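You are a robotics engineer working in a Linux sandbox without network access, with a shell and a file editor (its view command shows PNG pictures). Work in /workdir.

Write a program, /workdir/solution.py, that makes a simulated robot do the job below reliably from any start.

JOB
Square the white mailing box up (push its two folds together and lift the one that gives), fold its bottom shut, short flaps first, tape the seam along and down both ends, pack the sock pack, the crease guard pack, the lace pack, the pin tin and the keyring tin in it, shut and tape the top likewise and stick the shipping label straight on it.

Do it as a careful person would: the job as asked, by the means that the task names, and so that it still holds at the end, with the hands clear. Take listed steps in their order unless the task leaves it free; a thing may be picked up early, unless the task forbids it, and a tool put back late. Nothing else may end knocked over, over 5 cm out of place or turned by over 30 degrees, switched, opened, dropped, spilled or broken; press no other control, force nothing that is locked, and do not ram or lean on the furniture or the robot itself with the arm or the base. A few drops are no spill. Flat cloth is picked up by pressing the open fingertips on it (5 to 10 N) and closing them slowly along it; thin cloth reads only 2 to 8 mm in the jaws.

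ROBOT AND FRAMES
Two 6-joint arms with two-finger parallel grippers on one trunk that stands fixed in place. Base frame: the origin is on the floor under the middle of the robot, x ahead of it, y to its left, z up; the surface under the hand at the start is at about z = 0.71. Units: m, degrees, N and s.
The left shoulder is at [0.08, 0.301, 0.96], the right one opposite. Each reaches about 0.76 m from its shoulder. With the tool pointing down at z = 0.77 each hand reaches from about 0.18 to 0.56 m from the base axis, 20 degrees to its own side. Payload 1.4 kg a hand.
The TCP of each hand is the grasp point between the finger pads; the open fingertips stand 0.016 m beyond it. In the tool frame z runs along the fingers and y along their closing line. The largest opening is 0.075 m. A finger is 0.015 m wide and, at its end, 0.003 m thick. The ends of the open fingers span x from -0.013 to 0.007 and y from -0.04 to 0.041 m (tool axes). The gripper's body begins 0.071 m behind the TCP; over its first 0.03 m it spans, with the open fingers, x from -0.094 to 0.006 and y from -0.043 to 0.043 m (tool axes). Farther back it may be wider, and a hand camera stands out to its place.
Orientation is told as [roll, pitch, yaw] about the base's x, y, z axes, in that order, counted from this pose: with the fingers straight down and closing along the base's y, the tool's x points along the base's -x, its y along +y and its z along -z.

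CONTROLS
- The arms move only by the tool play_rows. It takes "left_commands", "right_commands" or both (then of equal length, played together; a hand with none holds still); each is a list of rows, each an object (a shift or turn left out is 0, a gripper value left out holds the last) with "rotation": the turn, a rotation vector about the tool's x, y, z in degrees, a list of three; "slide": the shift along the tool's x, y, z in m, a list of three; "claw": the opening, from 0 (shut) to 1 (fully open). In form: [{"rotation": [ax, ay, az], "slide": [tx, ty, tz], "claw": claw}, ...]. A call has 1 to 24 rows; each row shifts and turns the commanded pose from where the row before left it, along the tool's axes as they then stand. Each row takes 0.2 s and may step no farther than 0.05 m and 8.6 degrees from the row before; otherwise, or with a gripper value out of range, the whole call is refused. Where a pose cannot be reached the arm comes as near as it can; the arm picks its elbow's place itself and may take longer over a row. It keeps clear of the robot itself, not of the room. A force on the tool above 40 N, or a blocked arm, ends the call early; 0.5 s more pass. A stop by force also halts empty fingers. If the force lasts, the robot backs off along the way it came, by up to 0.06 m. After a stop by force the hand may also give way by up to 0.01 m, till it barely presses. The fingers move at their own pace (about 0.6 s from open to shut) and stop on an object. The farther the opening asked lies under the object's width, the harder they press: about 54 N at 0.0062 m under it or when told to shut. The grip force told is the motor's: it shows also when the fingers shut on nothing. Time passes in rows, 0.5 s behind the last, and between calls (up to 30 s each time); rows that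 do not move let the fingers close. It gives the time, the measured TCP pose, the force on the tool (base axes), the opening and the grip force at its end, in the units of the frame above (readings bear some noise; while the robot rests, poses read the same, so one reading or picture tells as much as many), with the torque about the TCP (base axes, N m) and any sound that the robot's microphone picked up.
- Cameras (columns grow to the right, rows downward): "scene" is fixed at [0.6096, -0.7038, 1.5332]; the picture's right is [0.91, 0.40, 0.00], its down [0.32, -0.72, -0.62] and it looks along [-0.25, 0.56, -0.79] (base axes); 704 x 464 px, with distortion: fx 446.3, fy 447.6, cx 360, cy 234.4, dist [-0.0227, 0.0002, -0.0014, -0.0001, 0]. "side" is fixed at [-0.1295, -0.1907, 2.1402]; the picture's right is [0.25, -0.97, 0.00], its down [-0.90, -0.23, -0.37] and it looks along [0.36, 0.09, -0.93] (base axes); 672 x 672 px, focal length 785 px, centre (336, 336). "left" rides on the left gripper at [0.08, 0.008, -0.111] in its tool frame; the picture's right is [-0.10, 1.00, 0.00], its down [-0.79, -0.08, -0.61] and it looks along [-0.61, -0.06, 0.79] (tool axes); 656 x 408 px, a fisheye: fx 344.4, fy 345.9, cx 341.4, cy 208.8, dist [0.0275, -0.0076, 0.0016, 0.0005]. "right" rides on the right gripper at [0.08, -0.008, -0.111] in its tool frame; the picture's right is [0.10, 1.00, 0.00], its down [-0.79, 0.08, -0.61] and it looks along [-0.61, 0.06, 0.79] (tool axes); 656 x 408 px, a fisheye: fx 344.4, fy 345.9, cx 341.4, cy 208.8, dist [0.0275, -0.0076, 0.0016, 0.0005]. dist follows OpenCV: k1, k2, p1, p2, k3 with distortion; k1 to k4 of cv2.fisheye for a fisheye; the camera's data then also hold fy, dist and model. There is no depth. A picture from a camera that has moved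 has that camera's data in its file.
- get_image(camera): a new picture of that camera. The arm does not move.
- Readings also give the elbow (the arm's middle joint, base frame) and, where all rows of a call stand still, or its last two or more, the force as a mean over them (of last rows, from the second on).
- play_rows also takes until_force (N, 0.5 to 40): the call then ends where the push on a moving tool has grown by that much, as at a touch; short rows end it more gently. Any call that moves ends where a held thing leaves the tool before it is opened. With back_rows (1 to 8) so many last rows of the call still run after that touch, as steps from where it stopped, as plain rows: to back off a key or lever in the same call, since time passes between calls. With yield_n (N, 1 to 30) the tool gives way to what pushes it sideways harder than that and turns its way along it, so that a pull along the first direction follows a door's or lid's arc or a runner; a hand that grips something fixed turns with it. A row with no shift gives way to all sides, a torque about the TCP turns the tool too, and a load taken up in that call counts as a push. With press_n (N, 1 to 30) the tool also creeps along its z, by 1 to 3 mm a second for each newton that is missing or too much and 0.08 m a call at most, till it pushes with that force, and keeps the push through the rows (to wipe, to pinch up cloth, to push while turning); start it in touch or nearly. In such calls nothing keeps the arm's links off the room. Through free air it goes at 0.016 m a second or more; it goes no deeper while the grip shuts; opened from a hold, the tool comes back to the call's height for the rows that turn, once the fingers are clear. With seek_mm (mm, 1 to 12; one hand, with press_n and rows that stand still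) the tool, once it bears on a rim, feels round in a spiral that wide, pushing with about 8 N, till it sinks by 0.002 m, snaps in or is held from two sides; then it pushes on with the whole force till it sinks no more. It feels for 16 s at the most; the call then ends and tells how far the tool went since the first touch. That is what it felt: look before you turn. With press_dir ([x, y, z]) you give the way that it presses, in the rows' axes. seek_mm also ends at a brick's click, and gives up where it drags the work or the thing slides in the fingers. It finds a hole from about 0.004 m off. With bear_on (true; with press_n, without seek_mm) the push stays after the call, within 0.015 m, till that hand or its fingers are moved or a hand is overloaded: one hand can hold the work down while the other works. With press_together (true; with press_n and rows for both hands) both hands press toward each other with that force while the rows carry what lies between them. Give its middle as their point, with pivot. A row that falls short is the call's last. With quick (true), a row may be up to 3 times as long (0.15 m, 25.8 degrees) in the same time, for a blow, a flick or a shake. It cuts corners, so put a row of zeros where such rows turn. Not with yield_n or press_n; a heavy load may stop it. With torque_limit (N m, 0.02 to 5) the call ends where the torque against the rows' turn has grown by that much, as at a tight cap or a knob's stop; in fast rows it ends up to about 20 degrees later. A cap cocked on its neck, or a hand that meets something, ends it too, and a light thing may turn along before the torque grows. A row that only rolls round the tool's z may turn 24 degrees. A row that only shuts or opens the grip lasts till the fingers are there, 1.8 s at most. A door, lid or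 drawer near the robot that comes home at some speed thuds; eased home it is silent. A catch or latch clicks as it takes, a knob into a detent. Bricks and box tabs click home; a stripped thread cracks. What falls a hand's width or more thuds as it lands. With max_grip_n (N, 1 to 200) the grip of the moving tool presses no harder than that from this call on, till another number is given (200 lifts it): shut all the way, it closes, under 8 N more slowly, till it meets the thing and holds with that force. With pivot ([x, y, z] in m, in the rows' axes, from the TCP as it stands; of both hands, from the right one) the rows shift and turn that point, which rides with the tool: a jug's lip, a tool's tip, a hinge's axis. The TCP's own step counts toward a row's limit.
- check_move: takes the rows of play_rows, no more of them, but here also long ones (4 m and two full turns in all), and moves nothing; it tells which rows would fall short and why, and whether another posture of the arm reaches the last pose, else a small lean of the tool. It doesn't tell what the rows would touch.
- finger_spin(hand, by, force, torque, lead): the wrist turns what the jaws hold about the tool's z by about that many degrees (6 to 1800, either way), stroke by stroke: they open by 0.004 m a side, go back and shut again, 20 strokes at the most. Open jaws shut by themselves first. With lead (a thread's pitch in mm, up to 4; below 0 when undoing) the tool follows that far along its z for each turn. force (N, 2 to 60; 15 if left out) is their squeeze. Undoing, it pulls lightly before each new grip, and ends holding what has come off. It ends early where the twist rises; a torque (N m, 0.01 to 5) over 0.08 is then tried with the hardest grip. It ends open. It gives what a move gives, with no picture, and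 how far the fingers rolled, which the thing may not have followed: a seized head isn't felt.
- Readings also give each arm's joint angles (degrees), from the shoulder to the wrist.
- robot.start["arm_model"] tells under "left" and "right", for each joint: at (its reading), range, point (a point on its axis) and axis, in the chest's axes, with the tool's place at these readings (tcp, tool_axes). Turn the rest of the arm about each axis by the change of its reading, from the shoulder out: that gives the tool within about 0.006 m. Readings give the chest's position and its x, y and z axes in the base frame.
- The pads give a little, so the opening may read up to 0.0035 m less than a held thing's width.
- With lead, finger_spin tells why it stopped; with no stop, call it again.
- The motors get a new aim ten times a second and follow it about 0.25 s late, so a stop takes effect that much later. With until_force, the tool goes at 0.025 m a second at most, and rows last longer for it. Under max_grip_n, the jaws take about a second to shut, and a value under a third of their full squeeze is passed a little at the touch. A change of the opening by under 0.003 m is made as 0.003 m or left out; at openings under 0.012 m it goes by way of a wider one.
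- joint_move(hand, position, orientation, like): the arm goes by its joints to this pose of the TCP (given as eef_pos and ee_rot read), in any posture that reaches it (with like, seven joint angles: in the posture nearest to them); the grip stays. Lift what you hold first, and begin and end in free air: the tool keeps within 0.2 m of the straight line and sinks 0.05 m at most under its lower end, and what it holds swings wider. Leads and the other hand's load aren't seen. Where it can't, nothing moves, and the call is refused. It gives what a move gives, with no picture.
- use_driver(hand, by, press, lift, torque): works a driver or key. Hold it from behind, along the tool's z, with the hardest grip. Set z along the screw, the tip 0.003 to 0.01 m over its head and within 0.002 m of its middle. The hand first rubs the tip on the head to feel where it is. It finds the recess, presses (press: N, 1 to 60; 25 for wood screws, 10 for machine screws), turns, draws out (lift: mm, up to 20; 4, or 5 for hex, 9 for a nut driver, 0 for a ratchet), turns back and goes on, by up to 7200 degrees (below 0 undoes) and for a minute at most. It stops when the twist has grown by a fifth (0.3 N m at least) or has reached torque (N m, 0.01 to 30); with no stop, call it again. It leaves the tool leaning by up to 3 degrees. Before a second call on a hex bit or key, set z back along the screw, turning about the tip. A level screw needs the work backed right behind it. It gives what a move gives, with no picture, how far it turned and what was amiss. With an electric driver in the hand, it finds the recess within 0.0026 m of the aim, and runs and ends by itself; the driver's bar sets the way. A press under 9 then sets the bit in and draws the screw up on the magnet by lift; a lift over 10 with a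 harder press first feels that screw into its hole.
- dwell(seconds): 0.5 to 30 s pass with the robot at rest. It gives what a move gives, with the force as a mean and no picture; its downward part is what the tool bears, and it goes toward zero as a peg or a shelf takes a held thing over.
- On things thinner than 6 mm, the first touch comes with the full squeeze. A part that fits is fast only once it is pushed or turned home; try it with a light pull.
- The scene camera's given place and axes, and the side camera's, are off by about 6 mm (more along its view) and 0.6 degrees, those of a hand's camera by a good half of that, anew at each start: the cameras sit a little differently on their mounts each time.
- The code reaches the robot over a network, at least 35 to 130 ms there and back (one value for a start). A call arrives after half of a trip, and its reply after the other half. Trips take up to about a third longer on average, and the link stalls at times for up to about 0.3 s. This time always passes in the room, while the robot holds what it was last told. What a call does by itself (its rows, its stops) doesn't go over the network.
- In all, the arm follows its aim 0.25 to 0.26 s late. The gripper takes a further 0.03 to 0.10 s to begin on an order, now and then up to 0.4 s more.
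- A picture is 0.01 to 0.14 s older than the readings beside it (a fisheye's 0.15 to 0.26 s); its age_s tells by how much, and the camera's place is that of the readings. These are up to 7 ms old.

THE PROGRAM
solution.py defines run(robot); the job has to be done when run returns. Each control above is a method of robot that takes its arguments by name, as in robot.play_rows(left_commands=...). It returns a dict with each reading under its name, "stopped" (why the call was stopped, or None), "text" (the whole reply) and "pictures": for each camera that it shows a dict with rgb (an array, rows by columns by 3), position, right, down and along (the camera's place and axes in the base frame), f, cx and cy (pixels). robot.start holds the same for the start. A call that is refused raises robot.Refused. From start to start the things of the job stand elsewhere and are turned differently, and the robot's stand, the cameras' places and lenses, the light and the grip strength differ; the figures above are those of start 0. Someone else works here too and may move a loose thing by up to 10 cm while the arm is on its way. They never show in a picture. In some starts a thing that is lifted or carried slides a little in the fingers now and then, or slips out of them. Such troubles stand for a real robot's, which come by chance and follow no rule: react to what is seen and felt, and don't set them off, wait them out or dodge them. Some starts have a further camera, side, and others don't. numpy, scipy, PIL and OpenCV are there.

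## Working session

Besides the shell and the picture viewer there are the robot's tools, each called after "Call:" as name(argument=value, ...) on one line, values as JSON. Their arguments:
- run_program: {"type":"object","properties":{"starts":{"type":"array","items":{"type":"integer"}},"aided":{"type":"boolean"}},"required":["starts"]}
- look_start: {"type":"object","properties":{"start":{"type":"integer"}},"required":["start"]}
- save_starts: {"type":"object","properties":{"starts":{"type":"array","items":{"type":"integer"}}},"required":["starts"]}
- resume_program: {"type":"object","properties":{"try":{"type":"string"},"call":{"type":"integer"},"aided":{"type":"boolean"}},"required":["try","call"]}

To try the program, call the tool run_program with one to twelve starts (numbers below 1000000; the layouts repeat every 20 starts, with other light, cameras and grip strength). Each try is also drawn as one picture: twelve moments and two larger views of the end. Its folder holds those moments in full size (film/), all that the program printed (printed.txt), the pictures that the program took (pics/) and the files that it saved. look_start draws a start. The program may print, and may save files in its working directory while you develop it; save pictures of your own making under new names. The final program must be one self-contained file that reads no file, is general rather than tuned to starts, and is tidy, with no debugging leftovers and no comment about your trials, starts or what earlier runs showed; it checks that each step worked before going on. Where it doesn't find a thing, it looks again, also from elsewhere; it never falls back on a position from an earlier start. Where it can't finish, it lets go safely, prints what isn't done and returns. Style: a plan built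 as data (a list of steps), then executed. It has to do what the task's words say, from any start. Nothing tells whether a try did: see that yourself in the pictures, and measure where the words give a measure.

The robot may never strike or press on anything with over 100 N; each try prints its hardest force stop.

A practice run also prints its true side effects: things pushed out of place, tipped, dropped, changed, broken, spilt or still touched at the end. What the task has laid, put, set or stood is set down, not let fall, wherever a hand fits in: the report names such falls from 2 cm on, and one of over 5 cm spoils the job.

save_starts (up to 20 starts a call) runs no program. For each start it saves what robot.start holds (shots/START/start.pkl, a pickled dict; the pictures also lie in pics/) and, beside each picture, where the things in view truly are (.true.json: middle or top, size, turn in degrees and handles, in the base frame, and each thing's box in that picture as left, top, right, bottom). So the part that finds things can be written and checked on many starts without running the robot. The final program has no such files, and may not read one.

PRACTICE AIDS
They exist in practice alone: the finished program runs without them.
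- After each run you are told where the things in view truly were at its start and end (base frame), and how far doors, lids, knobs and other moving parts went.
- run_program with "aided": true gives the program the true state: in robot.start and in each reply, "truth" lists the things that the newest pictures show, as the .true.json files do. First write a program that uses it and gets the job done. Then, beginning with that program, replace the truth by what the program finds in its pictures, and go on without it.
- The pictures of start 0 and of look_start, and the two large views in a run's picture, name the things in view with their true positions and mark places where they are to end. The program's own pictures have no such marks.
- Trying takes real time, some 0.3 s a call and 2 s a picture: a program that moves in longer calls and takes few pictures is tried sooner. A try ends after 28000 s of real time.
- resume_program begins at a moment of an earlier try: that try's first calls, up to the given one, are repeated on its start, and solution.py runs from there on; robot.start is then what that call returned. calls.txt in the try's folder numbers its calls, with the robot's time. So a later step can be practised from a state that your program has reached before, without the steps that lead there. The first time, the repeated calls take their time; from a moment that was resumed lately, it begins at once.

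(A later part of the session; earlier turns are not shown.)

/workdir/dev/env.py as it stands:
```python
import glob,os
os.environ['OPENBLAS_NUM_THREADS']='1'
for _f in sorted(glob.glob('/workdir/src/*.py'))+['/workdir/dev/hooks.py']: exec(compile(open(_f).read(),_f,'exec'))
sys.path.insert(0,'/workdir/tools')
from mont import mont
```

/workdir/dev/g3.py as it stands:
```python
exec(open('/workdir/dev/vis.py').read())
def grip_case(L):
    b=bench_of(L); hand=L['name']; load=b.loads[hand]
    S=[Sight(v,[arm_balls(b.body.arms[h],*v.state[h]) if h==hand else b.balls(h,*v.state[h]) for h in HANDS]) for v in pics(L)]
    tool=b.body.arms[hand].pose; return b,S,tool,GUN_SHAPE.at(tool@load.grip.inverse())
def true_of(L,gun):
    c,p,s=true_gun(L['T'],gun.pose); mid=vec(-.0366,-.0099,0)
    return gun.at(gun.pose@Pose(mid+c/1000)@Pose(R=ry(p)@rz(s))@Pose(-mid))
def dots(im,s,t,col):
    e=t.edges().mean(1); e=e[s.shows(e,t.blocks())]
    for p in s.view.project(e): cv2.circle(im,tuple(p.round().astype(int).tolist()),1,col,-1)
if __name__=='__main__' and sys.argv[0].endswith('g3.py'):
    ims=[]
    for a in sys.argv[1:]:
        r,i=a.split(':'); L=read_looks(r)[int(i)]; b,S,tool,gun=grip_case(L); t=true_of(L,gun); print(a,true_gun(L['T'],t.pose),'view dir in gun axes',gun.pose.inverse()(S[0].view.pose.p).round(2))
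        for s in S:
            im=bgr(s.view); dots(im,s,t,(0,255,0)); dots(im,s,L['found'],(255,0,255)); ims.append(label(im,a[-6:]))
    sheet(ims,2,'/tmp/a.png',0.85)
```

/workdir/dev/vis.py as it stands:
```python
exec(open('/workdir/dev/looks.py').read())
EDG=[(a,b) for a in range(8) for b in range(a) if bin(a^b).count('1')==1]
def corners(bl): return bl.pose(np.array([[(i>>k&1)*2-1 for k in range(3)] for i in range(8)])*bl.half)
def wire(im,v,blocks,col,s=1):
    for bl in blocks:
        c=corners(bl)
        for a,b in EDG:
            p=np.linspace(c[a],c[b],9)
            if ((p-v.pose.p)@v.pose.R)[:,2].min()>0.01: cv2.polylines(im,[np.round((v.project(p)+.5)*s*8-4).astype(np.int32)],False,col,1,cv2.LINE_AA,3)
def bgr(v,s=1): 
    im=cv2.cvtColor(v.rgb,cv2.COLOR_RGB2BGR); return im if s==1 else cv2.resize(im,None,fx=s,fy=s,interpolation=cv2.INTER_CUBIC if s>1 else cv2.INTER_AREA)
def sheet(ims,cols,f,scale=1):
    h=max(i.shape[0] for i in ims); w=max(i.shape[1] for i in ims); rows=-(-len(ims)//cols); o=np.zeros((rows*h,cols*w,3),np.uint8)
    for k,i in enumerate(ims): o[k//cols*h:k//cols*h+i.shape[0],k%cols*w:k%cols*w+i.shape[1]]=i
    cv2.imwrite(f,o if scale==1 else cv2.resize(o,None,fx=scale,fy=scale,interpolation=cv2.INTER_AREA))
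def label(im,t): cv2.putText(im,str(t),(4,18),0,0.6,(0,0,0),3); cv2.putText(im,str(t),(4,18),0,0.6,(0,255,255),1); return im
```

```bash
cd /workdir && cat src/40_room*
```

```text
# ---------------------------------------------------------------- shapes of the box, the arms and the room

CARD, BOARD, FLAT = 0.0035, 0.006, 178.0
LENGTH, WIDTH, HEIGHT, FLAP = 0.24, 0.17, 0.101, 0.0865
LEFT, RIGHT, NEAR, FAR = (1, 0), (-1, 0), (0, 1), (0, -1)
SHORT_SIDES, LONG_SIDES = (LEFT, RIGHT), (NEAR, FAR)
DECK, END, TAPE = (HEIGHT + CARD) / 2, LENGTH / 2 + CARD, 0.047
# Places along the seam, which runs on down both ends.
SEAM = np.arange(-END - 0.03, END + 0.031, 0.005)


def pieces(*corners):
    """A line through these corners, cut into short pieces, each with its two ends."""
    stops = [np.linspace(a, b, 2 + int(np.linalg.norm(np.subtract(b, a)) / 0.009)) for a, b in zip(corners, corners[1:])]
    return np.vstack([np.stack([line[:-1], line[1:]], axis=1) for line in stops])


def ring(radius, z):
    angles = np.linspace(0, 360, 25)
    return triple(radius * cos(angles), radius * sin(angles), z)


def patch(length, width, count=5):
    """Points spread over a rectangle round the origin."""
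    shares = (np.arange(count) + 0.5) / count - 0.5
    return triple(length * shares[:, None], width * shares, 0).reshape(-1, 3)


def outline(length, width):
    return pieces(*triple(vec(1, 1, -1, -1, 1) * length / 2, vec(1, -1, -1, 1, 1) * width / 2, 0))


class Block:
    def __init__(self, pose, size):
        self.pose, self.half = pose, np.array(size, float) / 2

    def moved(self, pose):
        return Block(pose @ self.pose, 2 * self.half)

    def points(self, spacing=0.03):
        counts = 2 + (2 * self.half / spacing).astype(int)
        return self.pose(triple(*np.meshgrid(*map(np.linspace, -self.half, self.half, counts))).reshape(-1, 3))

    def edges(self):
        faces = [outline(*2 * self.half[:2]) + end * self.half * Z for end in (-1, 1)]
        posts = [pieces(self.half * (x, y, -1), self.half * (x, y, 1)) for x in (-1, 1) for y in (-1, 1)]
        return self.pose(np.vstack(faces + posts))


def block_between(low, high):
    return Block(Pose((np.array(low) + high) / 2), np.array(high) - low)


def distances(blocks, points, most=0.11):
    """Signed distance of each point from the nearest block, as far as it is below `most`."""
    columns = np.ascontiguousarray(points.reshape(-1, 3).T, np.float32)
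    nearest = np.full(columns.shape[1], most)
    for block in blocks:
        place, extent = np.float32([block.pose.p, np.abs(block.pose.R) @ block.half + most])
        near = np.flatnonzero(np.abs(columns[2] - place[2]) < extent[2])
        for k in 1, 0:
            near = near[np.abs(columns[k, near] - place[k]) < extent[k]]
        beyond = np.abs(block.pose.R.T @ (columns[:, near] - place[:, None])) - block.half[:, None]
        nearest[near] = np.minimum(nearest[near], np.sqrt(np.sum(np.maximum(beyond, 0) ** 2, axis=0)) + np.minimum(beyond.max(axis=0), 0))
    return nearest.reshape(points.shape[:-1])


def disc(radius, height):
    """Blocks that fill an upright cylinder."""
    return [Block(Pose(R=rz(angle)), (1.83 * radius, 0.76 * radius, height)) for angle in (0, 45, 90, 135)]


def hidden(blocks, eye, points):
    """Which points the blocks hide from the eye."""
    if not blocks:
        return np.zeros(len(points), bool)
    places, axes, halves = (np.array(column)[:, None] for column in zip(*((block.pose.p, block.pose.R, block.half - 0.0005) for block in blocks)))
    start, way = (eye - places) @ axes[:, 0], (points - eye) @ axes[:, 0] + 1e-12
    middle, spread = -start / way, np.abs(halves / way)
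    return np.any(np.maximum((middle - spread).max(axis=-1), 0) < np.minimum((middle + spread).min(axis=-1), 0.997), axis=0)


class Thing:
    """Something rigid: its pose and, in its own axes, blocks that fill it, the edges it shows, and spots of each of its colours.

    It is searched for within `turning` degrees of its heading, and taken as found from the first `least_quality` on
    where it is expected, from the second on elsewhere."""
    least_quality = 0.09, 0.17

    def __init__(self, parts, lines=(), turning=90, **spots):
        self.pose, self.parts, self.lines, self.turning, self.spots = Pose(), parts, lines, turning, spots

    def guesses(self):
        """The ways in which it may lie, the expected one first."""
        return [self]

    def likelihood(self, blocks):
        """How well its place agrees with what else is there."""
        return 1

    def edges(self):
        return self.pose(np.vstack(self.lines))

    def paint(self):
        """Colours with spots that have them (1) or lack them (-1)."""
        return [(colour, self.pose(spots), 1) for colour, spots in self.spots.items()]

    def at(self, pose):
        other = copy(self)
        other.pose = pose
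        return other

    def blocks(self):
        return [part.moved(self.pose) for part in self.parts]

    def points(self):
        return np.vstack([block.points() for block in self.blocks()])


class Box(Thing):
    """The mailing box. Its pose lies in its middle, with x along the length and z through the open ends.

    A side is (±1, 0) for a short wall and (0, ±1) for a long one; an end is -1 or 1, along z.
    `corner` is the angle between the walls, and a flap's angle is 0 when it is straight and 90 when it is shut.
    `bare` tells the places of the upper seam that have no tape yet."""
    turning, least_quality = 50, (0.06, 0.09)

    def __init__(self, pose, corner=90.0):
        self.pose, self.corner, self.top_end, self.bare = pose, corner, 1, np.ones(len(SEAM), bool)
        self.flaps = {(side, end): 0.0 for side in SHORT_SIDES + LONG_SIDES for end in (-1, 1)}

    @property
    def top(self):
        """The direction in which the top of the box points."""
        return self.top_end * self.pose.axis(2)

    def folded(self, sides, angle, end=1):
        other = copy(self)
        other.flaps = {**self.flaps, **{(side, end): angle for side in sides}}
        return other

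    def sheared(self, corner):
        other = copy(self)
        other.corner = corner
        return other

    def with_bare(self, bare):
        other = copy(self)
        other.bare = bare
        return other

    def is_shut(self, end=1):
        return min(self.flaps[side, end] for side in LONG_SIDES) > 75

    def upright(self):
        """The same box, told with its z up if it stands on its head."""
        if self.pose.R[2, 2] > -0.7:
            return self
        other = Box(self.pose @ Pose(R=rx(180)), 180 - self.corner)
        other.flaps = {(side, end): self.flaps[(side[0], -side[1]), -end] for side, end in self.flaps}
        other.top_end = -self.top_end
        return other

    def resting(self, centre, R):
        """Its pose when it has these axes and touches the table."""
        return Pose((*centre[:2], TABLE - self.at(Pose(R=R)).points()[:, 2].min()), R)

    def guesses(self):
        """Standing, its flaps may be a stage behind or ahead; lying with both ends open, it may have any corner."""
        if self.top[0] > 0.7:
            others = [self.sheared(corner) for corner in (FLAT - 10, 145.0, 120.0, 95.0) if abs(corner - self.corner) > 12]
            return [self] + [box.at(box.resting(box.pose.p, box.pose.R)) for box in others]
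        stages = [self.folded(SHORT_SIDES, short).folded(LONG_SIDES, long) for short, long in ((0.0, 0.0), (90.0, 0.0), (90.0, 53.0), (90.0, 90.0))]
        gaps = [sum(abs(stage.flaps[key] - angle) for key, angle in self.flaps.items()) for stage in stages]
        return [self] + [stage for stage, gap in zip(stages, gaps) if 25 < gap < 200 and self.pose.R[2, 2] > 0.7]

    def tippings(self):
        """The box as it is, and tipped over either way."""
        tipped = sorted((self.sheared(90.0).at(self.pose @ Pose(R=rx(angle))) for angle in (90, -90)), key=lambda box: box.top @ (Z - X))
        return [self] + [box.at(box.resting(box.pose.p, box.pose.R)).upright() for box in tipped]

    def wall(self, side):
        """The middle of a wall's inner face, with x along the wall and y outward; its length and its height."""
        across = vec(cos(self.corner), sin(self.corner), 0)
        along = across * side[0] if side[0] else -X * side[1]
        centre = side[0] * LENGTH / 2 * X + side[1] * WIDTH / 2 * across
        frame = Pose(centre, np.column_stack([-along, cross(Z, -along), Z]))
        return self.pose @ frame, WIDTH if side[0] else LENGTH, HEIGHT - 2 * CARD * abs(side[0])

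    def flap(self, side, end, angle=None):
        """The middle of a flap's crease, with x along the crease, y outward and z toward the flap's edge."""
        frame, _, height = self.wall(side)
        angle = self.flaps[side, end] if angle is None else angle
        return frame @ Pose((0, CARD / 2, end * height / 2), ry(90 - 90 * end) @ rx(angle))

    def blocks(self, thick=CARD):
        """The walls and flaps, thickened outward if wanted."""
        out = []
        for side in SHORT_SIDES + LONG_SIDES:
            frame, length, height = self.wall(side)
            out.append(Block(frame @ Pose(thick / 2 * Y), (length, thick, height)))
            out += [Block(self.flap(side, end) @ Pose((0, (thick - CARD) / 2, FLAP / 2)), (length, thick, FLAP)) for end in (-1, 1)]
        return out

    def edges(self):
        """Tape hides the seam and shows its own borders."""
        lines = self.pose.inverse()(self.card_edges().reshape(-1, 3)).reshape(-1, 2, 3)
        for end in filter(self.is_shut, (-1, 1)):
            strip = pieces(*triple(vec(-1, -1, 1, 1) * (END + 0.001), 0, end * (DECK + vec(-0.04, 0.001, 0.001, -0.04))))
            strip, (along, across, up) = strip[np.interp(strip[:, 0, 0], SEAM, self.bare) * end < 0.5], lines.mean(axis=1).T
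            covered = (np.abs(across) < TAPE / 2) & (end * up > DECK - 0.015) & (np.interp(along, SEAM, self.bare) * end < 0.5)
            lines = np.vstack([lines[~covered], strip - TAPE / 2 * Y, strip + TAPE / 2 * Y])
        return self.pose(lines)

    def card_edges(self):
        lines = []
        for side in SHORT_SIDES + LONG_SIDES:
            frame, length, height = self.wall(side)
            flaps = {end: self.flap(side, end) for end in (-1, 1)}
            rim = pieces(*triple(vec(-1, -1, 1, 1) * length / 2, 0, vec(0, FLAP, FLAP, 0)))
            lines += [frame(pieces((x, y, -height / 2), (x, y, height / 2))) for x in (-length / 2, length / 2) for y in (0, CARD)]
            lines += [flap(rim + y * Y) for flap in flaps.values() for y in (-CARD / 2, CARD / 2)]
            lines += [flap(pieces((-length / 2, CARD / 2, 0), (length / 2, CARD / 2, 0))) for end, flap in flaps.items() if abs(self.flaps[side, end]) > 15]
        return np.vstack(lines)

    def paint(self):
        faces = [(block.pose, patch(2 * block.half[0], 2 * block.half[2], 3)[:, [0, 2, 1]]) for block in self.blocks()]
        return [('pale', np.vstack([pose(spots + y * Y) for pose, spots in faces for y in (-CARD / 2, CARD / 2)]), 1)]


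ROBOT_BLOCKS = [block_between((-0.2, -0.433, 0.782), (0.168, 0.433, 0.858)), block_between((-0.2, -0.08, 0.7), (0.08, 0.08, 1.7)),
                *(Block(Pose(shoulder(hand) - 0.03 * Z), (0.13, 0.13, 0.15)) for hand in HANDS)]
# Balls that fill the hand, as x, y, z in the tool's axes and a radius; a finger's y counts from its pad.
FINGER_BALLS = np.array([(-0.009, 0.001, 0.012, 0.004), (0.003, 0.001, 0.012, 0.004), (-0.014, 0.005, -0.006, 0.006),
                         (0.002, 0.005, -0.006, 0.006), (-0.027, 0.01, -0.03, 0.01), (-0.002, 0.01, -0.03, 0.01),
                         (-0.073, 0.017, -0.06, 0.014), (-0.04, 0.017, -0.06, 0.014), (-0.006, 0.017, -0.06, 0.014)])
HAND_BALLS = np.array([(x, y, -0.085, 0.016) for x in (-0.08, -0.044, -0.008) for y in (-0.03, 0.03)]
                      + [(-0.044, 0, z, 0.033) for z in (-0.11, -0.14, -0.175)] + [(x, 0, -0.11, 0.013) for x in (0.01, 0.03, 0.05)]
                      + [(0.08, 0, -0.111, 0.023)])
TIP_BALLS = 8


class Balls:
    """Balls that fill a thing: their centres, for one or many of its poses, and their radii."""

    def __init__(self, centres, radii):
        self.centres, self.radii = centres, radii

    def without_tips(self):
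        return Balls(self.centres[..., TIP_BALLS:, :], self.radii[TIP_BALLS:])

    def seen_from(self, pose):
        back = pose.inverse()
        return Balls(self.centres @ np.swapaxes(back.R, -1, -2) + back.p[..., None, :], self.radii)

    def clear_of(self, blocks):
        return np.min(distances(blocks, self.centres) - self.radii, axis=-1)

    def hide(self, eye, points):
        """Which points the balls hide from the eye; those round the eye itself do not count."""
        way, toward = points - eye, self.centres - eye
        nearest = times(np.clip(toward @ way.T / dot(way, way), 0, 1), way) - toward[:, None]
        return np.any((dot(nearest, nearest) < self.radii[:, None] ** 2)[np.linalg.norm(toward, axis=1) > self.radii + 0.012], axis=0)

    def apart_from(self, other):
        a, b = self.centres, other.centres
        squares = dot(a, a)[..., None] + dot(b, b)[..., None, :] - 2 * a @ np.swapaxes(b, -1, -2)
        return np.min(np.sqrt(np.maximum(squares, 0)) - self.radii[:, None] - other.radii, axis=(-1, -2))


def arm_balls(arm, q, width, held=None):
    """An arm from the fingertips to the elbow, with the balls of a held thing (tool axes and radius)."""
    tool, points, axes = chain(arm.hand, q + arm.offsets)
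    fingers = np.repeat(FINGER_BALLS + (0, width / 2, 0, 0), 2, axis=0)
    fingers[::2, 1] *= -1
    hand = np.vstack([fingers, HAND_BALLS] + ([] if held is None else [held]))
    elbow, wrist, neck = (points[..., k:k + 1, :] for k in (2, 3, 4))
    centres = np.concatenate([hand[:, :3] @ np.swapaxes(tool.R, -1, -2) + tool.p[..., None, :],
                              neck + 0.066 * SIDE[arm.hand] * axes[..., 4:5, :], (neck + wrist) / 2,
                              wrist + np.linspace(0, 1, 6)[:, None] * (elbow - wrist)], axis=-2)
    return Balls(centres @ arm.base.R.T + arm.base.p, np.concatenate([hand[:, 3], [0.04, 0.04], np.full(6, 0.046)]))


def touching(point, inward, R, width=0.0):
    """The tool pose whose fingertips, centred on a point of a surface, just touch that surface."""
    reach = 0.01 * np.abs(dot(R[..., 0], inward)) + (width / 2 + 0.003) * np.abs(dot(R[..., 1], inward))
    return Pose(point - rotated(R, TIP) - times(reach, inward), R)


CHANCE = np.random.default_rng(0)


def search(score, low, high, count=500, rounds=7):
    """The parameters between low and high with the best score, and that score. score takes rows of parameters."""
    low, high = np.array(low, float), np.array(high, float)
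    tried = CHANCE.uniform(low, high, (3 * count, len(low)))
    scores = score(tried)
    for k in range(rounds):
        best = np.argsort(-scores)[:max(3, 24 >> k)]
        fresh = tried[CHANCE.choice(best, count)] + CHANCE.normal(size=(count, len(low))) * (high - low) * 0.12 * 0.68 ** k
        fresh = np.clip(fresh, low, high)
        tried, scores = np.vstack([tried[best], fresh]), np.concatenate([scores[best], score(fresh)])
    return tried[np.argmax(scores)], scores.max()
```

```bash
cd /workdir && cat dev/g4.py; cat dev/t40.py | head -50
```

```text
exec(open('/workdir/dev/g3.py').read())
OLD=GUN_SHAPE; HEAD=OLD.parts[-1]
band=np.vstack([ring(0.0535,z)[:-1] for z in(-.016,0,.016)]); band=band[band[:,1]>-.02]
sides=np.vstack([HANDLE.pose(patch(0.13,0.022,4)[:,[0,2,1]]+y*Y) for y in(-.0112,.0112)])
V={'old':OLD,
 'band':Thing(OLD.parts,OLD.lines,180,red=np.vstack([OLD.spots['red'],sides]),orange=np.vstack([OLD.spots['orange'],band])),
 'head':Thing(OLD.parts,OLD.lines+[HEAD.edges()],180,red=np.vstack([OLD.spots['red'],sides]),orange=np.vstack([OLD.spots['orange'],band]))}
def e_of(L,g):
    c,p,s=true_gun(L['T'],g.pose); return max(np.hypot(c[0],c[2]+k*np.radians(p)) for k in(-142,0,100))
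rows=[]
for r in sys.argv[2:]:
    for i,L in enumerate(read_looks(r)):
        if L['kind']!='grip' or (L['hold']==0 and i%2): continue
        b,S,tool,gun=grip_case(L); bl=b.obstacles(); within=reach(0.025,z=0.025,turn_y=30); d=unit(tool.inverse()(S[0].view.pose.p)-tool.inverse()(gun.pose.p)); row=dict(id=r[-3:]+'#%d'%i,hold=L['hold'],was=e_of(L,gun),d=d)
        for name,shape in V.items():
            for cams,SS in(('2',S),('1',S[:1])):
                if cams=='1' and name=='old': continue
                g=shape.at(gun.pose); f=judge(SS,refine(SS,fit(SS,g,bl,COARSE,within,tool),bl,within,tool),bl); row[name+cams]=(e_of(L,f.thing),f.score/max(f.weight,1),f.weight)
        rows.append(row)
pickle.dump(rows,open('/tmp/g4_%s.pkl'%sys.argv[1],'wb'))
exec(open('/workdir/dev/sim.py').read())
def gaps(bench,gun,loads):
    o=[]
    for hand,load in loads.items():
        arm=bench.body.arms[hand]; q=arm.roughly(gun@load.grip); c=load.grip.inverse()(GUN_CENTRE); d=joint_torques(hand,q,[(c,-GUN_WEIGHT*Z)])/STIFFNESS
        g=forward(hand,q).gap(forward(hand,q-d)); g2=forward(hand,q).gap(forward(hand,q-d-DEAD_BAND*np.sign(d)))
        o.append('%s %.0f/%.1f (%.0f/%.1f) tw %.0f'%(hand[0],g[0]*1000,g[1],g2[0]*1000,g2[1],1000*abs(cross(c,(gun@load.grip).R[2])[1])))
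    return ' '.join(o)
_mp=meeting_place
def meeting_place(bench,loads):
    g=_mp(bench,loads); _print(bench.gun_hold,g.p.round(2),'%.2f'%LASTM[0],gaps(bench,g,loads),flush=True); return g
LASTM=[0]; _note=note
def note(*a,**k):
    if a[0]=='meet': LASTM[0]=a[2]
    _note(*a,**k)
for k in map(int,sys.argv[1:]):
    dry_job(layout(k),last='whole bottom'); print(k,' || '.join(o.strip()[:110] for o in OUT if o.startswith(('NO','STOP')) or 'apart' in o),flush=True)
```

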